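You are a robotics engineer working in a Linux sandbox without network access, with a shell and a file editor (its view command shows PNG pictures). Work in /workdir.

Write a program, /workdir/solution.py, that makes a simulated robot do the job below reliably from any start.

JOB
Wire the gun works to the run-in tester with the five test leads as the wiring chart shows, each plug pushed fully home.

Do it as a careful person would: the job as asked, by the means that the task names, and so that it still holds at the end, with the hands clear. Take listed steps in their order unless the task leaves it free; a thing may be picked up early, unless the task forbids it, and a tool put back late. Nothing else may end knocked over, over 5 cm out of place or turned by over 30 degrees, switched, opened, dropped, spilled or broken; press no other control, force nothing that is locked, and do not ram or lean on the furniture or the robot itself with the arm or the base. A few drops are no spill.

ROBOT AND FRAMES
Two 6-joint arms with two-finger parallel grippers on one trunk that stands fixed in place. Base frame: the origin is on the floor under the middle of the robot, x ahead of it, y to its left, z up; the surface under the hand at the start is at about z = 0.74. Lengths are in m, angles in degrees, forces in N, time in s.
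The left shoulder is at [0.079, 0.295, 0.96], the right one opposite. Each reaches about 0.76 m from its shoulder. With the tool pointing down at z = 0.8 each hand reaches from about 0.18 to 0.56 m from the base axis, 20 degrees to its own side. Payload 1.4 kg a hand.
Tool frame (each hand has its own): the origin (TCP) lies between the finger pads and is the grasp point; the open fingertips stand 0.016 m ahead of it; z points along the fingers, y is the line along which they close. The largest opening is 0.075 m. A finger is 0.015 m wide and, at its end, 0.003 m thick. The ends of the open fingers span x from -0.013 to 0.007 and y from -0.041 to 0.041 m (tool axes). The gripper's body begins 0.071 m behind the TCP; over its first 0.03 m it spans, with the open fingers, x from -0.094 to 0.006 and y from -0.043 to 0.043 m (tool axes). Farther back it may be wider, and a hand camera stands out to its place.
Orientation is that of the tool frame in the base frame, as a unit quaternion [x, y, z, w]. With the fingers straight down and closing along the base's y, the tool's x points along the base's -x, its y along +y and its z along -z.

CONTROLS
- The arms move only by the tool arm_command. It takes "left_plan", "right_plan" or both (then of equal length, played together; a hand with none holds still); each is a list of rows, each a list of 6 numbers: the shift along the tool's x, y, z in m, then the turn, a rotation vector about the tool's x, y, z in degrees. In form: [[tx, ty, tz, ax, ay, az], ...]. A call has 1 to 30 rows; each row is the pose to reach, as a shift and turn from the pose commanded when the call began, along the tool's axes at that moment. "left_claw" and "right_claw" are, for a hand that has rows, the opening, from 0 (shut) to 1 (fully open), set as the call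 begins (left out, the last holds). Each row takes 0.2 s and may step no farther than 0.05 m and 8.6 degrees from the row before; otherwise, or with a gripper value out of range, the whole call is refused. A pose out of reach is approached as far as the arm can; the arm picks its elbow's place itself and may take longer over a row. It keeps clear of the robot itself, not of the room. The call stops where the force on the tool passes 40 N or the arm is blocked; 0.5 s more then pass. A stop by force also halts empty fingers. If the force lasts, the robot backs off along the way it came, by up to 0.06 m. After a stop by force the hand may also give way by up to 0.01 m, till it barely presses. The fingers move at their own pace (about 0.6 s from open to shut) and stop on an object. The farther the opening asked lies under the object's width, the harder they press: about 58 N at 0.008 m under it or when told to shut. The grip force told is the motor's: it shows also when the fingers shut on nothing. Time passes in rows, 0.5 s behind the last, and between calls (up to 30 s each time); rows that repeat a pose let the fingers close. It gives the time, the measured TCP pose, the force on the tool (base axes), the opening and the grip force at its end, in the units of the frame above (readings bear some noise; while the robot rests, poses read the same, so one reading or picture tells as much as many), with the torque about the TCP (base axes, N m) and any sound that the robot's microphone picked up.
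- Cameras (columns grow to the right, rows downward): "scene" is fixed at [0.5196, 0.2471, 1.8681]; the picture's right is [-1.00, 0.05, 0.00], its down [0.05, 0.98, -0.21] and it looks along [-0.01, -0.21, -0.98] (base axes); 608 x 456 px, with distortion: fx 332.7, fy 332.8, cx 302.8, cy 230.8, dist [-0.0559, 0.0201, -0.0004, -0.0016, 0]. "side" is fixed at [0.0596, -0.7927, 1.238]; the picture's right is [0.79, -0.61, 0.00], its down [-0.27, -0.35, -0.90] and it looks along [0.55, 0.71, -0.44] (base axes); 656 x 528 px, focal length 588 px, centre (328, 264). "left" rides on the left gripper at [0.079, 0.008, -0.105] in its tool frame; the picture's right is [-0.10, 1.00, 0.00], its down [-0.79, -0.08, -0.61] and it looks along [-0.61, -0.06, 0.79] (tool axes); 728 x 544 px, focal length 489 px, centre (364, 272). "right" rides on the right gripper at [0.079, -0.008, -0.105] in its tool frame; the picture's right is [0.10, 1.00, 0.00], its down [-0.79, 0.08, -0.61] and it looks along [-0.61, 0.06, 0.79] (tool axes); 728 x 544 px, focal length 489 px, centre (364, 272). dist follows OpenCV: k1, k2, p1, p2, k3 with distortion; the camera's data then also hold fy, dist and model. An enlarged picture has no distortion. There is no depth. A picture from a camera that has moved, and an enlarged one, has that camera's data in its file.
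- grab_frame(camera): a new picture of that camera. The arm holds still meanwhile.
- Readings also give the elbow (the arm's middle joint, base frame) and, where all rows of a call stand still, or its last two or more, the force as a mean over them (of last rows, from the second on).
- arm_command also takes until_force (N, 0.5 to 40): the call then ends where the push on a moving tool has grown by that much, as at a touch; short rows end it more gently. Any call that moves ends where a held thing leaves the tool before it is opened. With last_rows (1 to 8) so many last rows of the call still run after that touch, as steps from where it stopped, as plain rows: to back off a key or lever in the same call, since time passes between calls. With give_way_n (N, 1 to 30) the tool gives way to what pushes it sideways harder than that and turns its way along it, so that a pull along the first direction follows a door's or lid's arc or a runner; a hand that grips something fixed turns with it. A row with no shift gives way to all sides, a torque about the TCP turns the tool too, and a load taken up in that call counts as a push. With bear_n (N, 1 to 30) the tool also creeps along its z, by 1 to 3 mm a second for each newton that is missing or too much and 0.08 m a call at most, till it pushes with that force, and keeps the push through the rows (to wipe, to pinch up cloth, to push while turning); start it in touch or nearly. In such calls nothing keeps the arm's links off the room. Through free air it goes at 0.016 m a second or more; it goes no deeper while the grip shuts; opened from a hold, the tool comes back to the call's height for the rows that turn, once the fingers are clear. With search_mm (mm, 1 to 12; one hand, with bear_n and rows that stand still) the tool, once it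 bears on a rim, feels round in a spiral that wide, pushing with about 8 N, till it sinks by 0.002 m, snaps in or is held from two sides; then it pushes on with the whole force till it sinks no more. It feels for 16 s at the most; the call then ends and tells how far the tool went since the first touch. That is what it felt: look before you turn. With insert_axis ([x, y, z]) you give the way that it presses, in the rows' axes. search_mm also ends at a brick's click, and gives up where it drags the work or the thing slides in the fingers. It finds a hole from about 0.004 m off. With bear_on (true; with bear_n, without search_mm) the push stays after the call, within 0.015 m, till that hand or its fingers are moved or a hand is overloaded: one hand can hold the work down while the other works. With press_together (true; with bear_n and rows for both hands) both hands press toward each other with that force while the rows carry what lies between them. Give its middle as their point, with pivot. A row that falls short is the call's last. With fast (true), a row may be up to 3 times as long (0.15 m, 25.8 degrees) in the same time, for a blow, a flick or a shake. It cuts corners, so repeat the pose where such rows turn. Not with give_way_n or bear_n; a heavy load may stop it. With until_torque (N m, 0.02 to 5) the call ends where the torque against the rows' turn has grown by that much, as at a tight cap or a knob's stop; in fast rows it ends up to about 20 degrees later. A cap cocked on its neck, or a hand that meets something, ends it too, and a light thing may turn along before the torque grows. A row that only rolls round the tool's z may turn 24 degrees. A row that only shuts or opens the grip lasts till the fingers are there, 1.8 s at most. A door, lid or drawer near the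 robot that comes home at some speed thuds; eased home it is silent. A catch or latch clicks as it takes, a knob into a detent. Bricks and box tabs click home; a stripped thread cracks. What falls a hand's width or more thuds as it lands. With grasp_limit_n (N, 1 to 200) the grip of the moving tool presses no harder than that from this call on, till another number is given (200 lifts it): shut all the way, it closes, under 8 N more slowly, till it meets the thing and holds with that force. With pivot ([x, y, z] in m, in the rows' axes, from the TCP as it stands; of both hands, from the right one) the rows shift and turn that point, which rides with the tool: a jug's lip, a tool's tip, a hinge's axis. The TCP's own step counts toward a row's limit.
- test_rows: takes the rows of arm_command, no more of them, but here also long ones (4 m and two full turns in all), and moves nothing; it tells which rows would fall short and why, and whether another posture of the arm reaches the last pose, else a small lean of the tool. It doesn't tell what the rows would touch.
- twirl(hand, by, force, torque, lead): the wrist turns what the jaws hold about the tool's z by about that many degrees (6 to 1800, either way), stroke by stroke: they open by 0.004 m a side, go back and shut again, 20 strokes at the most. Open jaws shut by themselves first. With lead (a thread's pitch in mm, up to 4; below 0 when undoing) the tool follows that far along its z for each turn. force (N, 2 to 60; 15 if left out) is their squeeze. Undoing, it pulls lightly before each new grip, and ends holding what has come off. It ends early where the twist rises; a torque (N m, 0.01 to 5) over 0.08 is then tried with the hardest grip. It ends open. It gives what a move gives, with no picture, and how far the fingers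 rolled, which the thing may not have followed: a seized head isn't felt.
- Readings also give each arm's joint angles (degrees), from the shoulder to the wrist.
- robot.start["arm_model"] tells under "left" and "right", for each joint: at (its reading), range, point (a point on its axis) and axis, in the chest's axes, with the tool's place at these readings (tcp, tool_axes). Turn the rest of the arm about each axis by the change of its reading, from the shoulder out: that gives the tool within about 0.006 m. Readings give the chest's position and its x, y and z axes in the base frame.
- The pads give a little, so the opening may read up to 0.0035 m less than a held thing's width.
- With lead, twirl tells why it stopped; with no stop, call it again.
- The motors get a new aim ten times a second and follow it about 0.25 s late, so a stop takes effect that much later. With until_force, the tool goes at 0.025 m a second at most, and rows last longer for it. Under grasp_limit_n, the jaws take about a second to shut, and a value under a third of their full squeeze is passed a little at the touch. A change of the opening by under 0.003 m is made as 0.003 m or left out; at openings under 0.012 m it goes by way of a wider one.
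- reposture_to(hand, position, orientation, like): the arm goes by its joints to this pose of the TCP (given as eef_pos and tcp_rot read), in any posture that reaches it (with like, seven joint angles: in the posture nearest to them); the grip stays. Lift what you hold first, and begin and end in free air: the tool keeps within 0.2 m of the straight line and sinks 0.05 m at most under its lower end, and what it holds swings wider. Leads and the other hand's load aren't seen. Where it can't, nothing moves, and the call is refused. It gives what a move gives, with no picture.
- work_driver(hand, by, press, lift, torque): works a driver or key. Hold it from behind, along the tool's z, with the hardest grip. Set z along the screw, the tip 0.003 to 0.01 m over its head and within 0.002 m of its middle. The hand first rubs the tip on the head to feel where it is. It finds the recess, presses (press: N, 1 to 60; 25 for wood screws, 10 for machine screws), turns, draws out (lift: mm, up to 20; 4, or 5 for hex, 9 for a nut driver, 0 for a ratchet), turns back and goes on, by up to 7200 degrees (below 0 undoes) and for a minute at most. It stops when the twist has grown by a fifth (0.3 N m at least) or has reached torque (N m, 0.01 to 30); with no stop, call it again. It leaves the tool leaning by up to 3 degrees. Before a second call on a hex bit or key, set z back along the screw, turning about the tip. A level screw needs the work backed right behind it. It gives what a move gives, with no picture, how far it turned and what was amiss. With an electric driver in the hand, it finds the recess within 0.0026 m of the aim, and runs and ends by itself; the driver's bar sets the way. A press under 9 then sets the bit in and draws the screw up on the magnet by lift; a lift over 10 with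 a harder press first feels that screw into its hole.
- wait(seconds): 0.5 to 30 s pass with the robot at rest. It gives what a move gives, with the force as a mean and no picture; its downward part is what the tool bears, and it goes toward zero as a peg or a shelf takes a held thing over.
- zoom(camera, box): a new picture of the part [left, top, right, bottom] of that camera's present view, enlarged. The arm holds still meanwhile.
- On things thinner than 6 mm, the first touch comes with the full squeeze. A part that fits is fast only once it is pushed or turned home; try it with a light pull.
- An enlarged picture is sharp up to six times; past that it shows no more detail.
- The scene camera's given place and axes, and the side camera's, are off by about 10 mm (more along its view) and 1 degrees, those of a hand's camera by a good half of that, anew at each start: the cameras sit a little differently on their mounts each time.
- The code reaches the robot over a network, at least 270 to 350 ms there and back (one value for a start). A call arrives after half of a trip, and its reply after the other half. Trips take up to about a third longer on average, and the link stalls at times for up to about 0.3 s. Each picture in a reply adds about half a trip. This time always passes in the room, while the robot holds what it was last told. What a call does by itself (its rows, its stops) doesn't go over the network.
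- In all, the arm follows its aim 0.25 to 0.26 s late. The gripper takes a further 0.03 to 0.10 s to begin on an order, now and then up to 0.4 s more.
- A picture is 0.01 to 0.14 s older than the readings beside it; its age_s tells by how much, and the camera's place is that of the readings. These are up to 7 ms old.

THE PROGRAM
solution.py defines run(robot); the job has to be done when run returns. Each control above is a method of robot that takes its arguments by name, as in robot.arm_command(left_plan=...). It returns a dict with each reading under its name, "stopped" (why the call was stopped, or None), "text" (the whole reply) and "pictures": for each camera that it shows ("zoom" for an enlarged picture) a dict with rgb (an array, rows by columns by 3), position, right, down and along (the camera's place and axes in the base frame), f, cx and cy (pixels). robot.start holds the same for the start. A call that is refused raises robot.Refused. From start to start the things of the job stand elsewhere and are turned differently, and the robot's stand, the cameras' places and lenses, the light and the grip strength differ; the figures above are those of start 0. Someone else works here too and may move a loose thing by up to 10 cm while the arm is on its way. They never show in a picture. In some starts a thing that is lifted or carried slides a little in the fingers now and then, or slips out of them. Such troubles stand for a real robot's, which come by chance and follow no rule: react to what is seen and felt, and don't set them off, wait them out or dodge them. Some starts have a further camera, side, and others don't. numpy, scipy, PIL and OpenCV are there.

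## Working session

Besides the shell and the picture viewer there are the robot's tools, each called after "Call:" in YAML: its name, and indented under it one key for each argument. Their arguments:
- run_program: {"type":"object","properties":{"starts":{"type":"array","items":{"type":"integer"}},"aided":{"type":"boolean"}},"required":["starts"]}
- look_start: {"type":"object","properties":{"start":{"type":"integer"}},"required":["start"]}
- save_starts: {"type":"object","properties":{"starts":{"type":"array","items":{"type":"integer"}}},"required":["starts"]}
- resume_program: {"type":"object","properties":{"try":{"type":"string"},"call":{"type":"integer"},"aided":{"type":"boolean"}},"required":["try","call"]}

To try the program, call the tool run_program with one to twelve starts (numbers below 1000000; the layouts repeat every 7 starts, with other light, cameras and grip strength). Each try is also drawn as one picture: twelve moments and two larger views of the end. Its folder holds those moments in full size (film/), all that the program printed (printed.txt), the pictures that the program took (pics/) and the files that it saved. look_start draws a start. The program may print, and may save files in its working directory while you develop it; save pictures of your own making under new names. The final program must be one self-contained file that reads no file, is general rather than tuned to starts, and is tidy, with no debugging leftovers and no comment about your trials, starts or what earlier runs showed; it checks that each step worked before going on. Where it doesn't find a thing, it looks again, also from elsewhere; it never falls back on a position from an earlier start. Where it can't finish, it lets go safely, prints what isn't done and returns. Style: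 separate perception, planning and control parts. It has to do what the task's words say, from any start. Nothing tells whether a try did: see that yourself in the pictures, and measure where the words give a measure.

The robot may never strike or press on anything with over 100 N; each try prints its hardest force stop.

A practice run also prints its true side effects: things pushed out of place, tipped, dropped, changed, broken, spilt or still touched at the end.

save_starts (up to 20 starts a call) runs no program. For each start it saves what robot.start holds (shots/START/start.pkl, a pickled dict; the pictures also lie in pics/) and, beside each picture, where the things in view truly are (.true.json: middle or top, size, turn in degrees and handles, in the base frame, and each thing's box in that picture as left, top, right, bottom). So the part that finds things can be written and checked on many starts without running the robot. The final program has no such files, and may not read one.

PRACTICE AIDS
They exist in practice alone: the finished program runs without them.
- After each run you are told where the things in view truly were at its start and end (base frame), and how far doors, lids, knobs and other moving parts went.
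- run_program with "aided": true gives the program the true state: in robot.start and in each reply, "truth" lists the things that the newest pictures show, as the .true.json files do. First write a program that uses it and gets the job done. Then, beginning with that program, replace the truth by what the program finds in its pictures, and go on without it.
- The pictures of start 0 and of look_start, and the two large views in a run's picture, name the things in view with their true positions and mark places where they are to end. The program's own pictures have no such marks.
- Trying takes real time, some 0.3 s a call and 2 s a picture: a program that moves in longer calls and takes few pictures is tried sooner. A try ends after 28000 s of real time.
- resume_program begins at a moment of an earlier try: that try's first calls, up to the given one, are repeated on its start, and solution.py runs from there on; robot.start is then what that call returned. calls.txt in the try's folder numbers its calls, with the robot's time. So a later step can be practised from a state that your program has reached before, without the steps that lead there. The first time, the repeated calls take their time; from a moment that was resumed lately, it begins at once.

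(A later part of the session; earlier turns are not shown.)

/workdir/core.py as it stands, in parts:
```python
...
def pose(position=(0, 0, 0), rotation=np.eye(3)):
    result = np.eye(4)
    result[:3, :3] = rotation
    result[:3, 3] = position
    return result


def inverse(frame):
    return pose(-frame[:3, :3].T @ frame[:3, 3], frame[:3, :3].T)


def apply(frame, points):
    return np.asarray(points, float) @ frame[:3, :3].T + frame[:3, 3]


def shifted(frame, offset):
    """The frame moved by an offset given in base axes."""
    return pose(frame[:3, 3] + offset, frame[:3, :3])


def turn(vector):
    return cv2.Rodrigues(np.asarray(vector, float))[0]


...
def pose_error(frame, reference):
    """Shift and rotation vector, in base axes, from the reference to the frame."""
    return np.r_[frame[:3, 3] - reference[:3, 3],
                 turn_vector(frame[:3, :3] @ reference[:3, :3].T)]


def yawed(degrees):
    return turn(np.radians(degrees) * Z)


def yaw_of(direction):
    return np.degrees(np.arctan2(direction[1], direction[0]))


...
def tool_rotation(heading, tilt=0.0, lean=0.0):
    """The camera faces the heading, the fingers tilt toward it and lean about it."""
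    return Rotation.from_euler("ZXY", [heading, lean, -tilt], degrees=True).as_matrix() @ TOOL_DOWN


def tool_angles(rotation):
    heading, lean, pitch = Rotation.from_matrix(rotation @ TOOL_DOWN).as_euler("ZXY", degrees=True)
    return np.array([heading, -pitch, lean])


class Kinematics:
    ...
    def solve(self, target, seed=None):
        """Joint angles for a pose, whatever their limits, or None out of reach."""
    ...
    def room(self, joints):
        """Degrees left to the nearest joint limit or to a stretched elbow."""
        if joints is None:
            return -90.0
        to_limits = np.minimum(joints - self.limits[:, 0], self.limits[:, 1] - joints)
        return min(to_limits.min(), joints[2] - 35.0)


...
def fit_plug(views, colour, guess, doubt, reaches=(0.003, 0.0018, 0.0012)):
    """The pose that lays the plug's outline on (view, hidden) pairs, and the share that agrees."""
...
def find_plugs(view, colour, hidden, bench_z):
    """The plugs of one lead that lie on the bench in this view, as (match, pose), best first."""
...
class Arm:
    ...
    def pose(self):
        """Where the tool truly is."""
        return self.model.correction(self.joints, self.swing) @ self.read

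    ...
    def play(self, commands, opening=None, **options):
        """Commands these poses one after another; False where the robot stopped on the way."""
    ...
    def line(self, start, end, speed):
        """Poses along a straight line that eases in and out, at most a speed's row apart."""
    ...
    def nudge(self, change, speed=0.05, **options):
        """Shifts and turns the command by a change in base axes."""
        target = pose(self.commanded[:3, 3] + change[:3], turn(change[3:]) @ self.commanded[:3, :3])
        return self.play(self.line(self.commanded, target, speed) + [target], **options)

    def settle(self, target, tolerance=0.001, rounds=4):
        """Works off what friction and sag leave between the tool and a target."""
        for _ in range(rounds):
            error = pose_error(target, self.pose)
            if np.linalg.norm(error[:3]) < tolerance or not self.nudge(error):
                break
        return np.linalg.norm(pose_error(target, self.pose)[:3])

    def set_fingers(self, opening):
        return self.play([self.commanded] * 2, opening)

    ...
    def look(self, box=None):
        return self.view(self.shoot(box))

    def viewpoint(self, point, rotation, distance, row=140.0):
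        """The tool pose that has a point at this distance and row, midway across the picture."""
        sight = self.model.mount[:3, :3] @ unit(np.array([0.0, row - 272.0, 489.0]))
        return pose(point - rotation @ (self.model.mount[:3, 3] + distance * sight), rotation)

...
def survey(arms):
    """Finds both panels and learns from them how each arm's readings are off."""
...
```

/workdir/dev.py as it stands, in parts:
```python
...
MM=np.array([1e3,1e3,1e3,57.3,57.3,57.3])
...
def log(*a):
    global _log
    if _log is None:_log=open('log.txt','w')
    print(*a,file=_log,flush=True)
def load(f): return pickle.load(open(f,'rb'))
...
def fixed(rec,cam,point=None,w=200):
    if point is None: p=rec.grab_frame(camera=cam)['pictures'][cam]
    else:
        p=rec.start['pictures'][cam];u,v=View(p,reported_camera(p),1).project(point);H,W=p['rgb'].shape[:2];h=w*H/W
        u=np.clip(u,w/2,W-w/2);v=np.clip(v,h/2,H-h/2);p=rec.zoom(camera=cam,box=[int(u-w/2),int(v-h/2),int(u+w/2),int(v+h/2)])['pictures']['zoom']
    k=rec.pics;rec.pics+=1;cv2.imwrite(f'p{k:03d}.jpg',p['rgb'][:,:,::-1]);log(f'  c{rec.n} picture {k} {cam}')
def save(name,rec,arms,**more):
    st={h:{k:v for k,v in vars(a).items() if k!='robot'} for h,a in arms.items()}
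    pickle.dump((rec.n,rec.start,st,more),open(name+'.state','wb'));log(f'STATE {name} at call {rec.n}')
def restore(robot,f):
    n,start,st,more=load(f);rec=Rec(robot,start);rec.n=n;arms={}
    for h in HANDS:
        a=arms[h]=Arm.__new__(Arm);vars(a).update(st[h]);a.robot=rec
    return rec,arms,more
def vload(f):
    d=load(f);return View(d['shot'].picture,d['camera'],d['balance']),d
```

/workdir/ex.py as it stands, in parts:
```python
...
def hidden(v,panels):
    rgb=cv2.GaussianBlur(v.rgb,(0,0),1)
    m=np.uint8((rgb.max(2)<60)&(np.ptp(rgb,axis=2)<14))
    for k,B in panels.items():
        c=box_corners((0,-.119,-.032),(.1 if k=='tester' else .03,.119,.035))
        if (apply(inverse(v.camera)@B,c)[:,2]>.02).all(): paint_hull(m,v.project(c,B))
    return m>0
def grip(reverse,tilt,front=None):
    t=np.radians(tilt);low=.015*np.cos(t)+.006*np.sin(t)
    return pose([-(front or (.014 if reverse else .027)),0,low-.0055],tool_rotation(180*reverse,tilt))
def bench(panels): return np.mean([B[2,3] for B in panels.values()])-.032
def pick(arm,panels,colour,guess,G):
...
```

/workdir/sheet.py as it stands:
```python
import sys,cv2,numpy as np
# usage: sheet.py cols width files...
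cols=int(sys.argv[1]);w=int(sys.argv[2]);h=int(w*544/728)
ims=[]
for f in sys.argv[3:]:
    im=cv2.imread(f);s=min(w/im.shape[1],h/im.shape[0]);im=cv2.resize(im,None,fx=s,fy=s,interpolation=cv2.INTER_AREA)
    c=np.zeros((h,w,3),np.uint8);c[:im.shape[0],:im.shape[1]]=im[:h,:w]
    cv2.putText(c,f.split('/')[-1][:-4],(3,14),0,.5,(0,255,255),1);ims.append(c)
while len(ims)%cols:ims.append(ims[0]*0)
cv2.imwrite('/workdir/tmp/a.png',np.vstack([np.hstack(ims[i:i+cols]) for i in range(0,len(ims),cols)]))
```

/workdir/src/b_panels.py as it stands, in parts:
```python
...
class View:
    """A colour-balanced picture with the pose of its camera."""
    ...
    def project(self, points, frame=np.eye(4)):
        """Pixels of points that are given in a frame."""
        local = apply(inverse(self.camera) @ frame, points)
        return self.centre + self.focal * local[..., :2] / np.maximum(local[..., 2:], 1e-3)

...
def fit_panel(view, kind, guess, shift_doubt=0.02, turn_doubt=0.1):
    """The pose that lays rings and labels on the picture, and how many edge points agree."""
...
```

View /workdir/tmp/a.png

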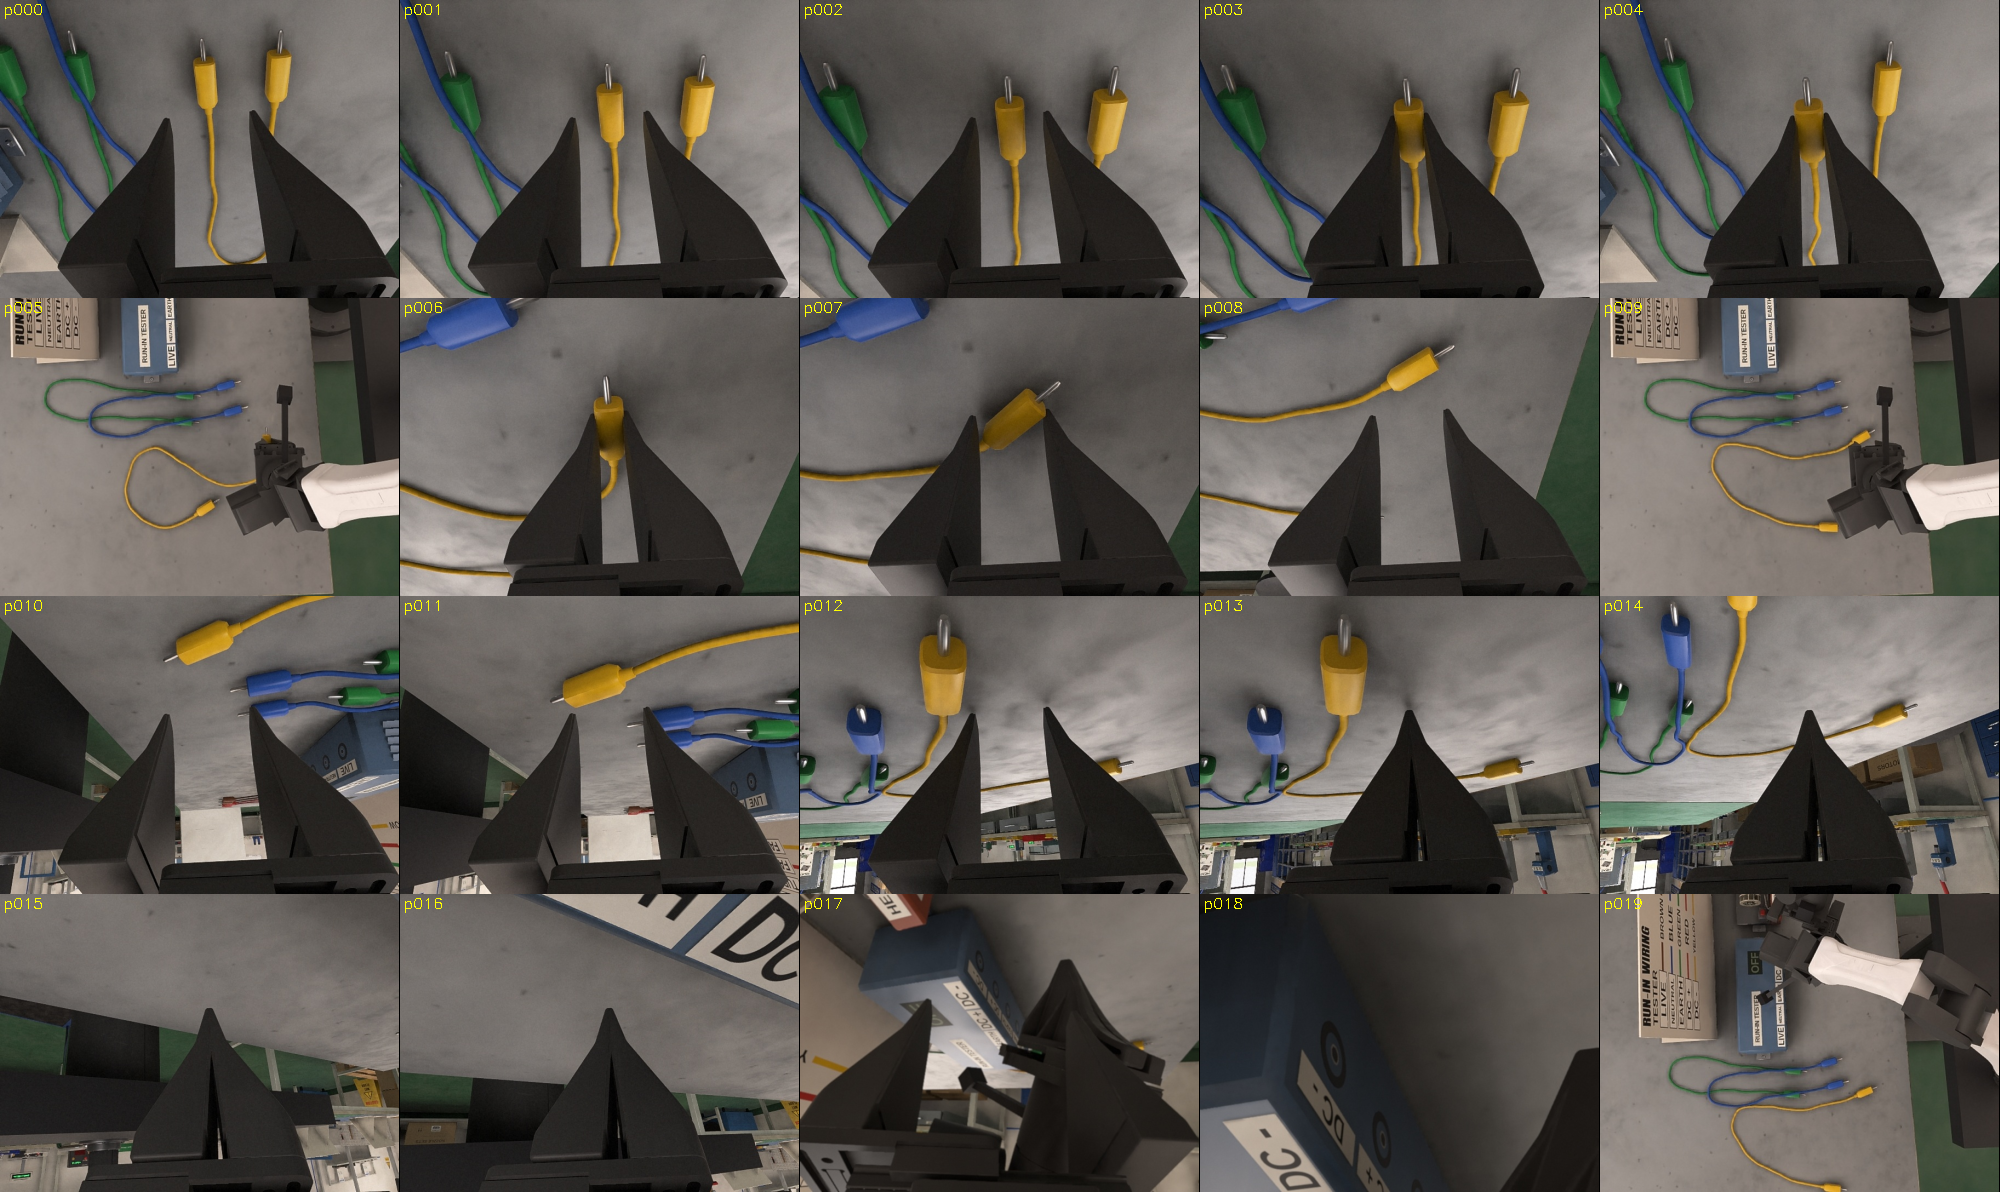

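```bash
cd /workdir && export OMP_NUM_THREADS=1 && cat > t1.py <<'E'
from ex import *
class R: start=load('shots/0/start.pkl')
a=Arm(R,'left');K=a.kinematics
print('lean needed: socket y; tilt; (lean,room,elbow)')
for y in (.216,.128,.04,-.064,-.108,-.152,-.196,-.216,-.24):
  for tilt in (25,33,40):
    out=[]
    for lean in (0,-10,-20,-30,-40,-50):
        T=pose([.475,y,.772],turn(np.radians(lean)*X))@grip(0,tilt);q=K.solve(T)
        out.append(f'{lean}:{K.room(q):.0f}'+('' if q is None else f'(e{q[2]:.0f},p{q[3]:.0f})'))
    print(y,tilt,' '.join(out))
print('forward grasp heading range')
for x,y in ((.3,.3),(.35,.3),(.4,.3),(.5,.3),(.33,.2),(.33,.1),(.35,0),(.35,-.1),(.33,.45),(.42,.45),(.5,.5)):
  for tilt in (25,33):
    ok=[h for h in range(-180,180,4) if K.room(K.solve(pose([x,y,.747],yawed(h))@grip(0,tilt)))>3]
    print((x,y),tilt,'alpha',round(yaw_of([x-.079,y-.295])),ok[0] if ok else None,ok[-1] if ok else None,len(ok)*4)
E
python3 t1.py
```

```text
lean needed: socket y; tilt; (lean,room,elbow)
0.216 25 0:58(e117,p9) -10:56(e119,p6) -20:54(e121,p2) -30:54(e121,p-1) -40:50(e121,p-5) -50:39(e121,p-9)
0.216 33 0:49(e126,p-4) -10:47(e128,p-8) -20:45(e130,p-12) -30:45(e130,p-16) -40:44(e131,p-21) -50:42(e130,p-28)
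0.216 40 0:42(e133,p-17) -10:40(e135,p-21) -20:38(e137,p-25) -30:37(e138,p-30) -40:37(e138,p-36) -50:38(e137,p-44)
0.128 25 0:68(e107,p15) -10:62(e113,p8) -20:58(e117,p1) -30:54(e121,p-7) -40:52(e123,p-15) -50:47(e125,p-24)
0.128 33 0:59(e116,p2) -10:54(e121,p-5) -20:49(e126,p-13) -30:46(e129,p-21) -40:44(e131,p-30) -50:42(e133,p-40)
0.128 40 0:51(e124,p-10) -10:47(e128,p-17) -20:43(e132,p-25) -30:40(e135,p-33) -40:38(e137,p-43) -50:34(e138,p-54)
0.04 25 0:57(e92,p24) -10:65(e100,p14) -20:68(e107,p4) -30:62(e113,p-7) -40:57(e118,p-18) -50:54(e121,p-31)
0.04 33 0:66(e101,p12) -10:66(e109,p2) -20:60(e115,p-8) -30:54(e121,p-19) -40:50(e125,p-31) -50:44(e128,p-44)
0.04 40 0:64(e108,p1) -10:60(e115,p-9) -20:54(e121,p-19) -30:48(e127,p-30) -40:45(e130,p-41) -50:34(e133,p-54)
-0.064 25 0:27(e62,p41) -10:42(e77,p26) -20:53(e88,p13) -30:62(e97,p-1) -40:68(e104,p-14) -50:59(e110,p-29)
-0.064 33 0:39(e74,p29) -10:51(e86,p15) -20:61(e96,p2) -30:69(e104,p-11) -40:63(e111,p-25) -50:49(e115,p-39)
-0.064 40 0:47(e82,p18) -10:58(e93,p5) -20:67(e102,p-7) -30:66(e109,p-20) -40:55(e115,p-33) -50:41(e119,p-47)
-0.108 25 0:3(e38,p54) -10:26(e61,p34) -20:41(e76,p19) -30:52(e87,p4) -40:61(e96,p-11) -50:61(e102,p-26)
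-0.108 33 0:21(e56,p39) -10:37(e72,p23) -20:50(e85,p8) -30:60(e95,p-6) -40:63(e102,p-20) -50:53(e108,p-35)
-0.108 40 0:31(e66,p28) -10:45(e80,p13) -20:56(e91,p-1) -30:65(e100,p-15) -40:60(e106,p-28) -50:46(e111,p-42)
-0.152 25 0:-90 -10:2(e37,p47) -20:26(e61,p26) -30:40(e75,p10) -40:51(e86,p-6) -50:58(e93,p-22)
-0.152 33 0:-90 -10:19(e54,p33) -20:36(e71,p15) -30:48(e83,p-0) -40:57(e92,p-15) -50:56(e99,p-30)
-0.152 40 0:7(e42,p41) -10:28(e63,p22) -20:43(e78,p7) -30:53(e88,p-8) -40:59(e96,p-22) -50:51(e102,p-37)
-0.196 25 0:-90 -10:-90 -20:1(e36,p39) -30:24(e59,p18) -40:38(e73,p0) -50:47(e82,p-16)
-0.196 33 0:-90 -10:-90 -20:17(e52,p26) -30:34(e69,p8) -40:45(e80,p-9) -50:53(e88,p-24)
-0.196 40 0:-90 -10:2(e37,p37) -20:25(e60,p16) -30:39(e74,p-0) -40:49(e84,p-15) -50:53(e91,p-30)
-0.216 25 0:-90 -10:-90 -20:-90 -30:15(e50,p23) -40:31(e66,p4) -50:41(e76,p-13)
-0.216 33 0:-90 -10:-90 -20:3(e38,p33) -30:25(e60,p12) -40:38(e73,p-5) -50:47(e82,p-21)
-0.216 40 0:-90 -10:-90 -20:15(e50,p22) -30:32(e67,p4) -40:43(e78,p-12) -50:50(e85,p-27)
-0.24 25 0:-90 -10:-90 -20:-90 -30:-3(e32,p32) -40:21(e56,p9) -50:33(e68,p-9)
-0.24 33 0:-90 -10:-90 -20:-90 -30:13(e48,p19) -40:29(e64,p-0) -50:39(e74,p-17)
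-0.24 40 0:-90 -10:-90 -20:-6(e29,p33) -30:21(e56,p10) -40:34(e69,p-7) -50:43(e78,p-23)
forward grasp heading range
(0.3, 0.3) 25 alpha 1 -100 100 204
(0.3, 0.3) 33 alpha 1 -92 92 188
(0.35, 0.3) 25 alpha 1 -100 100 204
(0.35, 0.3) 33 alpha 1 -96 96 196
(0.4, 0.3) 25 alpha 1 -100 100 204
(0.4, 0.3) 33 alpha 1 -96 96 196
(0.5, 0.3) 25 alpha 1 -104 104 212
(0.5, 0.3) 33 alpha 1 -100 100 204
(0.33, 0.2) 25 alpha -21 -120 80 204
(0.33, 0.2) 33 alpha -21 -116 72 192
(0.33, 0.1) 25 alpha -38 -140 64 208
(0.33, 0.1) 33 alpha -38 -132 60 196
(0.35, 0) 25 alpha -47 -148 56 208
(0.35, 0) 33 alpha -47 -144 52 200
(0.35, -0.1) 25 alpha -56 -156 48 208
(0.35, -0.1) 33 alpha -56 -148 40 192
(0.33, 0.45) 25 alpha 32 -72 132 208
(0.33, 0.45) 33 alpha 32 -68 124 196
(0.42, 0.45) 25 alpha 24 -80 124 208
(0.42, 0.45) 33 alpha 24 -76 120 200
(0.5, 0.5) 25 alpha 26 -80 128 212
(0.5, 0.5) 33 alpha 26 -76 124 204
```

```bash
cd /workdir && export OMP_NUM_THREADS=1 && cat >> ex.py <<'E'
_move=Arm.move
def move(s,*T,**k):
    for t in T:
        r=s.kinematics.room(s.kinematics.solve(t))
        if r<-2: raise Exception(f'unreachable {t[:3,3]} {tool_angles(t[:3,:3])} {r}')
    return _move(s,*T,**k)
Arm.move=move
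def watch(R,point,h=70,t=30,d=.22):
    R.move(R.viewpoint(point,tool_rotation(h,t),d,100),opening=.075)
def zoom_at(R,point,w=240):
    u=View(dict(rgb=np.zeros(3),f=R.robot.start['pictures'][R.hand]['f'],cx=364,cy=272),R.pose@R.model.mount,1).project(point);h=w*544/728
    x=np.clip(u[0]-w/2,0,728-w);y=np.clip(u[1]-h/2,0,544-h);return R.look([x,y,x+w,y+h])
E
cat > solution.py <<'E'
import sys; sys.path.insert(0,'/workdir')
from ex import *
def run(robot):
    rec,arms,m=restore(robot,'/workdir/runs/006_start0/survey.state');panels=m['panels'];L,R=arms['left'],arms['right']
    z=bench(panels)+.007
    P,H=pick(L,panels,'blue',pose([.364,.271,z],yawed(193)),grip(1,0))
    up=np.array([0,0,.025]);Hi=inverse(H)
    L.move(shifted(L.pose,up),pose([.27,.30,z+.025],yawed(-140))@Hi,pose([.275,.26,z+.025],yawed(-85))@Hi,pose([.35,.13,z+.02],yawed(-98))@Hi,speed=.15)
    fixed(rec,'scene',[.45,.3,.75],220)
    Q=pose([.35,.13,z],yawed(-98));T=Q@Hi
    L.nudge(pose_error(shifted(T,[0,0,.001]),L.pose));L.look()
    L.set_fingers(.024);L.look()
    L.move(shifted(L.pose,[0,0,.06]));v=L.look();fixed(rec,'scene',[.45,.3,.75],220)
    r=find_plugs(v,'blue',hidden(v,panels),bench(panels));s,Q=min(r,key=lambda a:np.linalg.norm(a[1][:3,3]-Q[:3,3]));log('plug',s,Q[:3,3],yaw_of(Q[:,0]))
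    save('staged',rec,arms,panels=panels)
    P,H=pick(L,panels,'blue',Q,grip(0,33))
    log('in hand',H)
    L.move(shifted(L.pose,[0,0,.06]));L.look()
    save('held',rec,arms,panels=panels,H=H)
    S=panels['tester']@pose(SOCKET_OFFSETS[3]*Y)
    L.move(S@pose([-.05,0,.04])@inverse(H));L.look()
    T=S@pose([-.022,0,0])@inverse(H)
    L.move(T);L.settle(T);L.look()
    watch(R,S[:3,3]+[-.02,0,0]);R.look();zoom_at(R,S[:3,3]+[-.025,0,0])
    fixed(rec,'scene',[.45,.2,.75],250)
    save('standoff',rec,arms,panels=panels,H=H)
E
```

```text
(no output)
```

Call:
resume_program:
  try: "006_start0"
  call: 56
  aided: true

```text
start 0: the program ran to its end; ended at 156 s after 43 calls; force stops 0; side effects: ri blue lead a is still touched; picture: runs/008_start0/film.png
truly, at the start (base frame, m): brown test lead middle [0.541, -0.326, 0.743]; brown plug middle [0.388, -0.349, 0.747], turned 36.0 degrees; brown plug middle [0.388, -0.301, 0.747], turned 40.0 degrees; blue test lead middle [0.532, 0.314, 0.749]; blue plug middle [0.389, 0.269, 0.747], turned 49.0 degrees; blue plug middle [0.378, 0.316, 0.747], turned 11.0 degrees; green test lead middle [0.62, 0.291, 0.743]; green plug middle [0.465, 0.284, 0.747], turned 59.0 degrees; green plug middle [0.471, 0.332, 0.747], turned 52.0 degrees; red test lead middle [0.546, -0.43, 0.743]; red plug middle [0.392, -0.436, 0.747], turned -27.0 degrees; red plug middle [0.397, -0.388, 0.747], turned -69.0 degrees; yellow test lead middle [0.63, 0.448, 0.743]; yellow plug middle [0.48, 0.416, 0.747], turned 3.0 degrees; yellow plug middle [0.477, 0.464, 0.747], turned -59.0 degrees; wiring chart middle [0.692, 0.004, 0.907], turned -89.0 degrees
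truly, at the end (base frame, m): brown test lead middle [0.541, -0.326, 0.743]; brown plug middle [0.388, -0.349, 0.747], turned 36.0 degrees; brown plug middle [0.388, -0.301, 0.747], turned 40.0 degrees; blue test lead middle [0.428, 0.252, 0.758]; blue plug middle [0.448, 0.079, 0.773], turned -26.0 degrees; blue plug middle [0.308, 0.305, 0.747], turned -80.0 degrees; green test lead middle [0.618, 0.29, 0.743]; green plug middle [0.465, 0.275, 0.747], turned 7.0 degrees; green plug middle [0.468, 0.331, 0.747], turned -180.0 degrees; red test lead middle [0.546, -0.43, 0.743]; red plug middle [0.392, -0.436, 0.747], turned -27.0 degrees; red plug middle [0.397, -0.388, 0.747], turned -69.0 degrees; yellow test lead middle [0.63, 0.448, 0.743]; yellow plug middle [0.48, 0.416, 0.747], turned 58.0 degrees; yellow plug middle [0.477, 0.464, 0.747], turned -59.0 degrees; wiring chart middle [0.692, 0.004, 0.907], turned -89.0 degrees
```

```bash
cd /workdir/runs/008_start0 && cat log.txt && python3 ../../sheet.py 4 480 p00[3-9].jpg p01*.jpg
```

```text
  c57 t=96.4 l n=8 [0.3741 0.2749 0.814 ] [12.9 -0.4  0.1] e=[-3.4 -0.1  1.9 -0.   0.3 -0.2] F=[-2.   1.2  0.3] gap=0.0399 g=0.0 
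  c58 picture 0
plug 0.8773202254763453 [0.3638 0.2691 0.7475] -167.09310483507977
  c59 t=98.9 l n=3 [0.3777 0.2726 0.779 ] [12.8  0.   0.1] e=[ 0.5 -0.6  2.   0.  -0.  -0.2] F=[-1.9  1.2  0.7] gap=0.034 g=0.1 
  c60 t=100.4 l n=3 [0.3776 0.2726 0.7779] [12.8  0.   0.1] e=[ 0.7 -0.3  2.9  0.1  0.  -0.4] F=[-0.1 -0.3  0.3] gap=0.034 g=0.0 
  c61 picture 1
  c62 t=102.7 l n=5 [0.3761 0.2719 0.7555] [13.2  0.1 -0.1] e=[-0.5 -0.6  1.3  0.1 -0.1 -0.1] F=[-1.3  0.9  1.4] gap=0.034 g=0.1 
  c63 t=104.2 l n=3 [0.3768 0.2719 0.7559] [13.   0.1 -0.1] e=[-1.1 -0.8  0.3  0.1 -0.2  0. ] F=[-1.   0.   1.3] gap=0.034 g=0.2 
  c64 t=105.6 l n=3 [0.3782 0.2721 0.7565] [13.1  0.4 -0.1] e=[-0.3 -1.  -0.3  0.1 -0.6  0.2] F=[-1.6  1.1  0.7] gap=0.034 g=0.0 
  c65 picture 2
  c66 t=107.8 l n=2 [0.3778 0.2722 0.7569] [13.1  0.1 -0.1] e=[-0.7 -0.9  0.1  0.1 -0.3  0.2] F=[-1.8 -0.2  0.1] gap=0.0131 g=57.4 
  c67 picture 3
  c69 t=114.8 l n=24 [0.3537 0.1455 0.7756] [82.4 -0.1 -0.4] e=[ 1.4  0.5 -1.2 -0.4 -0.3  0. ] F=[-2.   1.2 -0.1] gap=0.0129 g=57.8 
  c70 picture 4 scene
  c71 t=117.0 l n=4 [0.3531 0.1447 0.7606] [82.4  0.1  0.3] e=[ 2.3  0.9  1.3 -0.3 -0.   0.2] F=[-2.9  0.3  2.9] gap=0.0129 g=57.9 
  c72 picture 5
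  c73 t=119.0 l n=2 [0.3522 0.144  0.7602] [82.2  0.3  0.3] e=[ 1.4  0.2  0.9 -0.1 -0.   0. ] F=[ 1.   0.  -0.2] gap=0.024 g=0.1 
  c74 picture 6
  c75 t=121.2 l n=4 [0.3508 0.1447 0.8178] [82.2  0.4  0.6] e=[-1.6 -0.2 -2.4  0.   0.3 -0.1] F=[ 0.1  0.3 -1.6] gap=0.024 g=0.0 
  c76 picture 7
  c77 picture 8 scene
plug 0.8814389748666637 [0.3489 0.1327 0.7475] -102.37428839862484
STATE staged at call 77
  c79 t=130.4 l n=31 [0.3533 0.1568 0.8136] [-102.8   33.1    0.1] e=[-1.2 -2.1  0.8 -0.2 -0.1 -0.3] F=[ 5.5  0.  -0.8] gap=0.0399 g=0.2 
  c80 picture 9
plug 0.833517202192589 [0.3507 0.1358 0.7475] -101.9792949101572
  c81 t=132.8 l n=3 [0.3563 0.1608 0.7793] [-102.1   33.2    0.1] e=[ 0.3 -1.2  1.6 -0.2 -0.1 -0.1] F=[-0.7 -0.9  1.1] gap=0.034 g=0.1 
  c82 t=134.3 l n=3 [0.3568 0.1625 0.7773] [-102.    33.    -0.1] e=[ 0.8 -0.9  1.1 -0.1 -0.1 -0.1] F=[-0.5  0.5  1.9] gap=0.034 g=0.0 
  c83 picture 10
  c84 t=136.5 l n=4 [0.3571 0.162  0.7592] [-101.9   33.1    0.2] e=[ 1.5 -1.2  2.3 -0.1 -0.3 -0.1] F=[ 0.4 -0.4  1. ] gap=0.034 g=0.1 
  c85 t=138.0 l n=3 [0.3561 0.1622 0.7577] [-102.    33.1   -0.1] e=[ 1.4 -1.   2.2 -0.1 -0.3 -0. ] F=[-0.2  0.1  1.3] gap=0.034 g=0.1 
  c86 picture 11
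  c87 t=140.0 l n=2 [0.3554 0.1625 0.7567] [-102.1   33.1   -0.4] e=[ 0.7 -0.7  1.1 -0.1  0.  -0.1] F=[-2.   0.8  0.5] gap=0.0129 g=58.3 
  c88 picture 12
in hand [[-0.8386 -0.0022 -0.5447 -0.0177]
 [ 0.0013  1.     -0.006   0.0011]
 [ 0.5447 -0.0058 -0.8386  0.0225]
 [ 0.      0.      0.      1.    ]]
  c89 t=142.2 l n=4 [0.3538 0.1627 0.8136] [-102.    33.1   -0.9] e=[-1.5 -0.  -3.1  0.1  0.5  0.1] F=[ 2.9  0.4 -2.5] gap=0.0129 g=57.7 
  c90 picture 13
STATE held at call 90
  c91 t=146.8 l n=16 [0.3917 0.0856 0.8222] [-0.1 33.  -0.2] e=[-0.9  0.9  0.4  0.1  0.  -0.4] F=[-1.7  1.4 -0.2] gap=0.0131 g=57.9 
  c92 picture 14
  c93 t=149.0 l n=4 [0.4172 0.0841 0.7825] [ 0.  32.7  0.1] e=[-2.6  0.5  0.7  0.4  0.3 -0. ] F=[-1.   0.3  2.5] gap=0.0131 g=58.5 
  c94 t=150.5 l n=3 [0.4197 0.0829 0.7816] [ 0.1 33.1 -0.3] e=[-3.2 -0.3  0.6  0.4  0.2  0. ] F=[-0.9  0.8  0.6] gap=0.0129 g=57.8 
  c95 picture 15
  c96 t=154.3 r n=15 [ 0.3963 -0.0639  0.8853] [53.5 22.4 -0.3] e=[ -37.6 -109.7   21.6   -6.5    3.6  -16.6] F=[-5.8 -4.6 -1.3] gap=0.075 g=0.1 
  c97 picture 16
  c98 picture 17
  c99 picture 18 scene
STATE standoff at call 99
```

View /workdir/tmp/a.png

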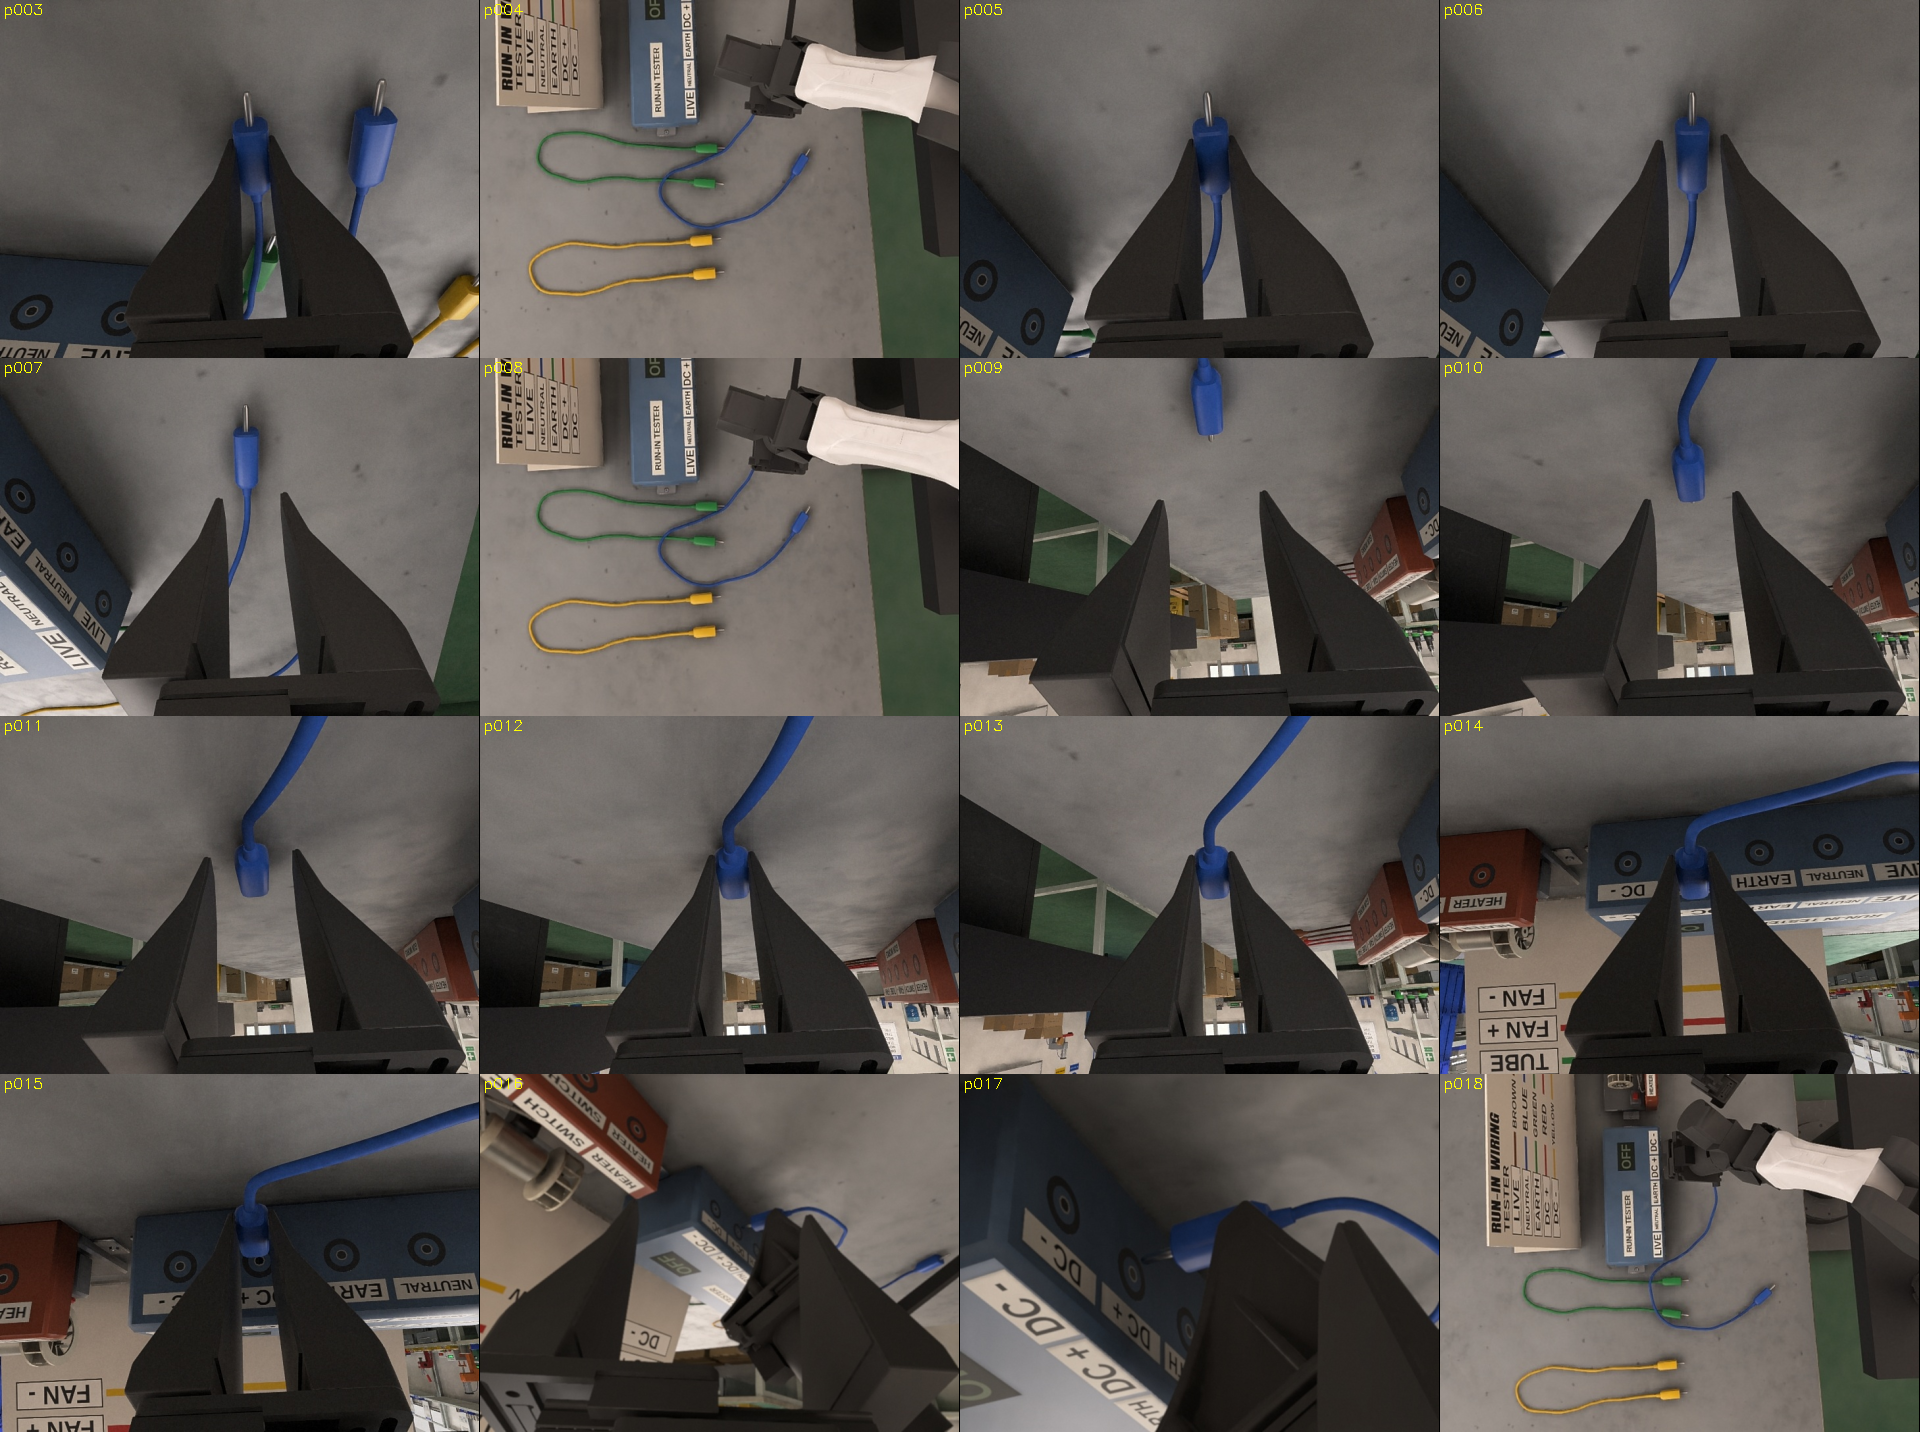

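```bash
cd /workdir && export OMP_NUM_THREADS=1 && cat > t2.py <<'E'
from ex import *
def draw(v,plug,im):
    for part in (core.PLUG_BODY,):
        h=cv2.convexHull(np.int32((v.project(part,plug)-.5)*16));cv2.polylines(im,[h],True,(255,0,255),1,cv2.LINE_AA,4)
    a,b=np.int32((v.project([[0,0,0],[PIN_LENGTH,0,0]],plug)-.5)*16);cv2.line(im,tuple(a),tuple(b),(255,255,0),1,cv2.LINE_AA,4)
def fingers(v):
    rgb=cv2.GaussianBlur(v.rgb,(0,0),1);return (rgb.max(2)<60)&(np.ptp(rgb,axis=2)<14)
def up(v,d,c,s=4,w=180):
    x,y=np.int32(c-[w/2,w*.375]);x=max(x,0);y=max(y,0);p=d['shot'].picture
    im=cv2.resize(p['rgb'][y:y+int(w*.75),x:x+w,::-1],None,fx=s,fy=s,interpolation=cv2.INTER_CUBIC);im=np.uint8(255*(im/255)**.7)
    return View(dict(rgb=np.zeros(3),f=p['f']*s,cx=(p['cx']-x)*s,cy=(p['cy']-y)*s),v.camera,1),im.copy()
if __name__=='__main__':
    _,_,_,m=load('runs/008_start0/standoff.state');H=m['H'];panels=m['panels']
    for k,i in enumerate((11,12,13,14,15)):
        v,d=vload(f'runs/008_start0/p{i:03d}.pkl')
        P,sh=fit_plug([(v,fingers(v))],'blue',d['tool']@H,(.003,.0007,.003,.02,.08,.015))
        print(i,round(sh,2),pose_error(inverse(d['tool']@H)@P,np.eye(4))*MM)
        v2,im=up(v,d,v.project(PLUG_MIDDLE,P));draw(v2,P,im);cv2.imwrite(f'tmp/d{k}.png',im)
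        if i>13:
            B,n=fit_panel(v,'tester',panels['tester'],.003,.02);print('panel',n,pose_error(B,panels['tester'])*MM)
    S=B@pose(SOCKET_OFFSETS[3]*Y);Q=inverse(S)@P;print('tip',apply(Q,[.014,0,0])*1e3)
    v,d=vload('runs/008_start0/p016.pkl');B,n=fit_panel(v,'tester',panels['tester'],.003,.02);print('panel',n,pose_error(B,panels['tester'])*MM)
    v,d=vload('runs/008_start0/p017.pkl');B,n=fit_panel(v,'tester',B,.003,.02);print('panel',n,pose_error(B,panels['tester'])*MM)
    im=np.uint8(255*(d['shot'].picture['rgb'][:,:,::-1]/255)**.6).copy();draw(v,B@pose(SOCKET_OFFSETS[3]*Y)@Q,im);cv2.imwrite('tmp/d5.png',im)
E
python3 t2.py; python3 sheet.py 3 640 tmp/d{0,1,2,3,4,5}.png
```

```text
11 0.59 [ 3.1162 -0.9699 -3.5212 -0.5606 -0.1425  0.0373]
12 0.31 [ 3.6548 -0.9578 -2.0972 -0.3828 -1.9695 -0.8916]
13 0.44 [ 1.2518 -0.4891 -2.1141 -0.4656 -1.6423  0.2788]
14 0.37 [-0.5558 -0.9491 -1.0193 -0.3481 -1.2569  0.027 ]
panel 247 [-0.2033 -0.4509  0.2969 -0.007   0.0893 -0.0152]
15 0.0 [0. 0. 0. 0. 0. 0.]
panel 165 [-0.0508  0.0733  0.3891 -0.0104  0.4038  0.0166]
tip [-8.524  -0.8047 -0.5369]
panel 67 [ 0.4289  1.0741 -0.7076  0.4595 -0.4209  0.583 ]
panel 171 [ 0.3562  0.1308 -0.133   0.1154  0.1157  0.1508]
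```

View /workdir/tmp/a.png

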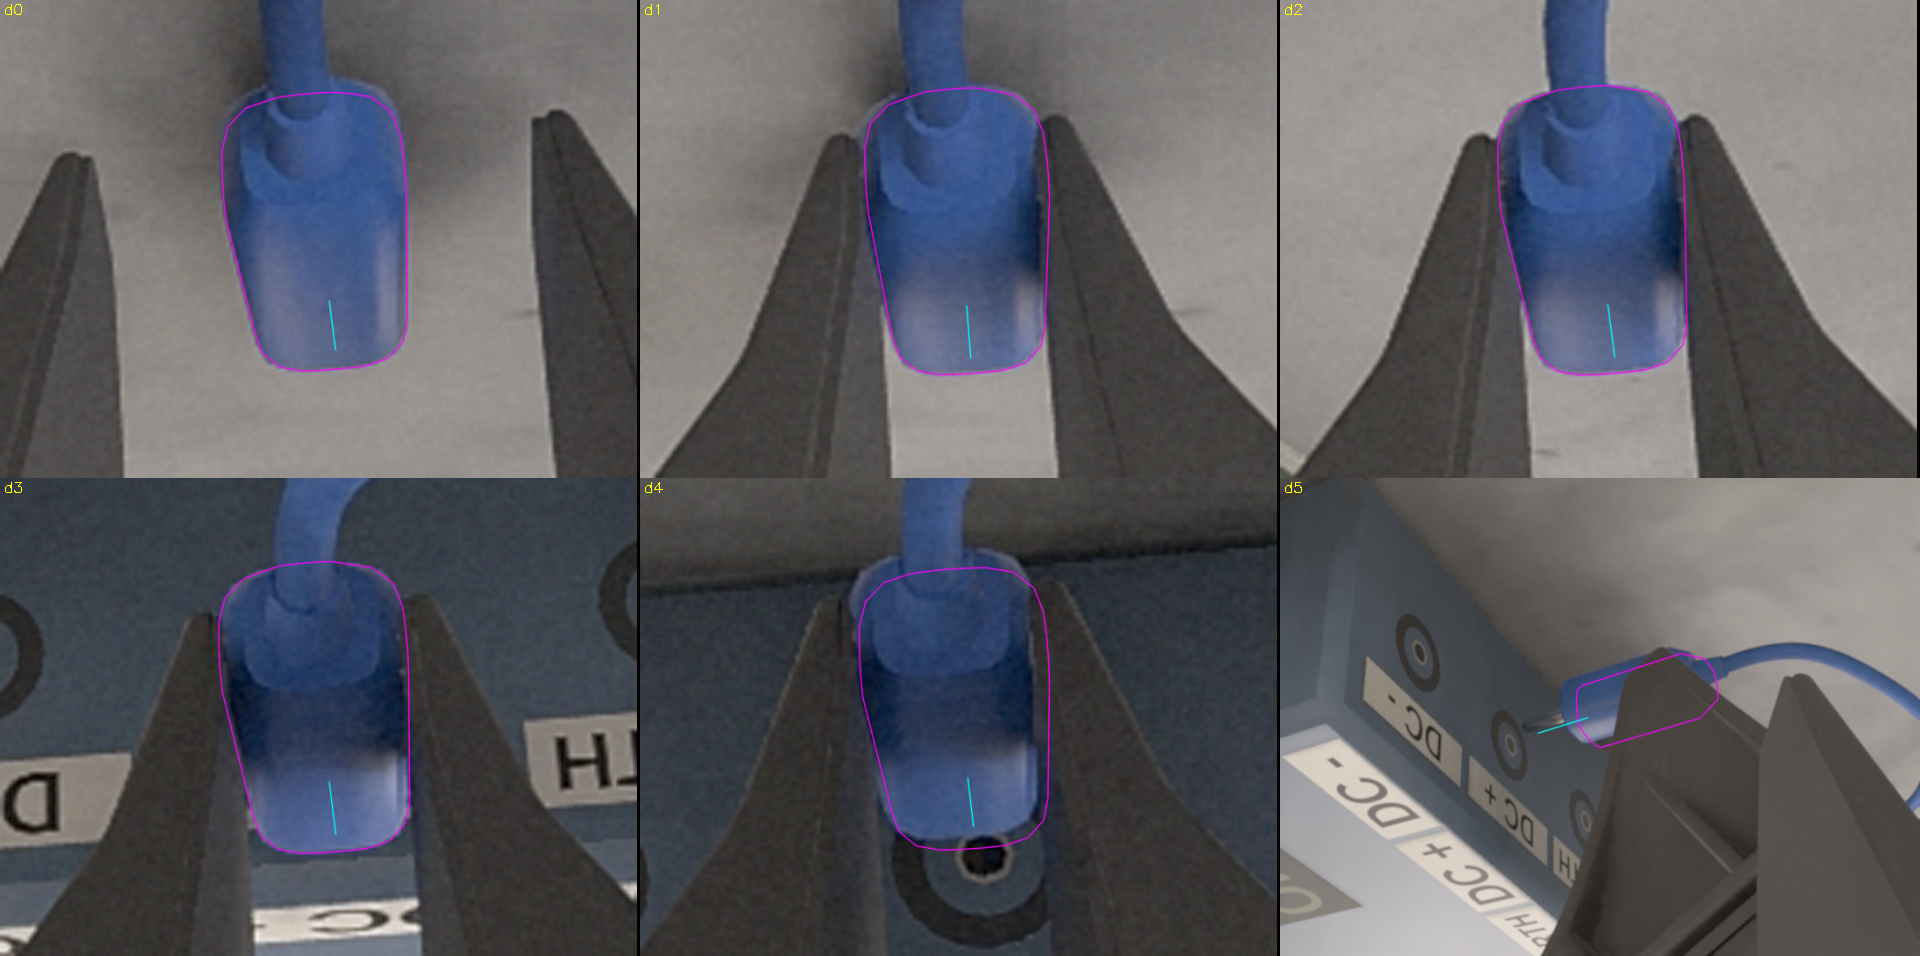

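```bash
cd /workdir && cat > solution.py <<'E'
import sys; sys.path.insert(0,'/workdir')
from ex import *
def run(robot):
    rec,arms,m=restore(robot,'/workdir/runs/008_start0/standoff.state');panels=m['panels'];L,R=arms['left'],arms['right'];H=m['H']
    S=panels['tester']@pose(SOCKET_OFFSETS[3]*Y)
    R.move(shifted(R.pose,[0,-.02,0]))
    def z(): zoom_at(R,S[:3,3]+[-.02,0,0],200);zoom_at(L,apply(L.pose@H,PLUG_MIDDLE),160);log('   plug in socket frame',pose_error(L.pose@H,S)*MM)
    z()
    axis=(L.commanded[:3,:3].T@S[:3,0]).tolist()
    L.play([L.commanded]*3,bear_n=20,search_mm=5,insert_axis=axis);z()
    log(rec.last['text'])
    L.play([L.commanded]*3);z()
    save('in',rec,arms,panels=panels,H=H)
    L.set_fingers(.024);z()
    L.move(shifted(L.pose,[-.01,0,.03]));z()
E
```

```text
(no output)
```

Call:
resume_program:
  try: "008_start0"
  call: 99
  aided: true

```text
start 0: the program ran to its end; ended at 187 s after 15 calls; force stops 0; side effects: none; picture: runs/009_start0/film.png
truly, at the start (base frame, m): brown test lead middle [0.541, -0.326, 0.743]; brown plug middle [0.388, -0.349, 0.747], turned 36.0 degrees; brown plug middle [0.388, -0.301, 0.747], turned 40.0 degrees; blue test lead middle [0.532, 0.314, 0.749]; blue plug middle [0.389, 0.269, 0.747], turned 49.0 degrees; blue plug middle [0.378, 0.316, 0.747], turned 11.0 degrees; green test lead middle [0.62, 0.291, 0.743]; green plug middle [0.465, 0.284, 0.747], turned 59.0 degrees; green plug middle [0.471, 0.332, 0.747], turned 52.0 degrees; red test lead middle [0.546, -0.43, 0.743]; red plug middle [0.392, -0.436, 0.747], turned -27.0 degrees; red plug middle [0.397, -0.388, 0.747], turned -69.0 degrees; yellow test lead middle [0.63, 0.448, 0.743]; yellow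 plug middle [0.48, 0.416, 0.747], turned 3.0 degrees; yellow plug middle [0.477, 0.464, 0.747], turned -59.0 degrees; wiring chart middle [0.692, 0.004, 0.907], turned -89.0 degrees
truly, at the end (base frame, m): brown test lead middle [0.541, -0.326, 0.743]; brown plug middle [0.388, -0.349, 0.747], turned 36.0 degrees; brown plug middle [0.388, -0.301, 0.747], turned 40.0 degrees; blue test lead middle [0.454, 0.273, 0.747]; blue plug middle [0.446, 0.073, 0.747], turned -77.0 degrees; blue plug middle [0.295, 0.307, 0.747], turned -157.0 degrees; green test lead middle [0.618, 0.29, 0.743]; green plug middle [0.465, 0.275, 0.747], turned -165.0 degrees; green plug middle [0.468, 0.331, 0.747], turned -168.0 degrees; red test lead middle [0.546, -0.43, 0.743]; red plug middle [0.392, -0.436, 0.747], turned -27.0 degrees; red plug middle [0.397, -0.388, 0.747], turned -69.0 degrees; yellow test lead middle [0.63, 0.448, 0.743]; yellow plug middle [0.48, 0.416, 0.747], turned 58.0 degrees; yellow plug middle [0.477, 0.464, 0.747], turned -59.0 degrees; wiring chart middle [0.692, 0.004, 0.907], turned -89.0 degrees
```

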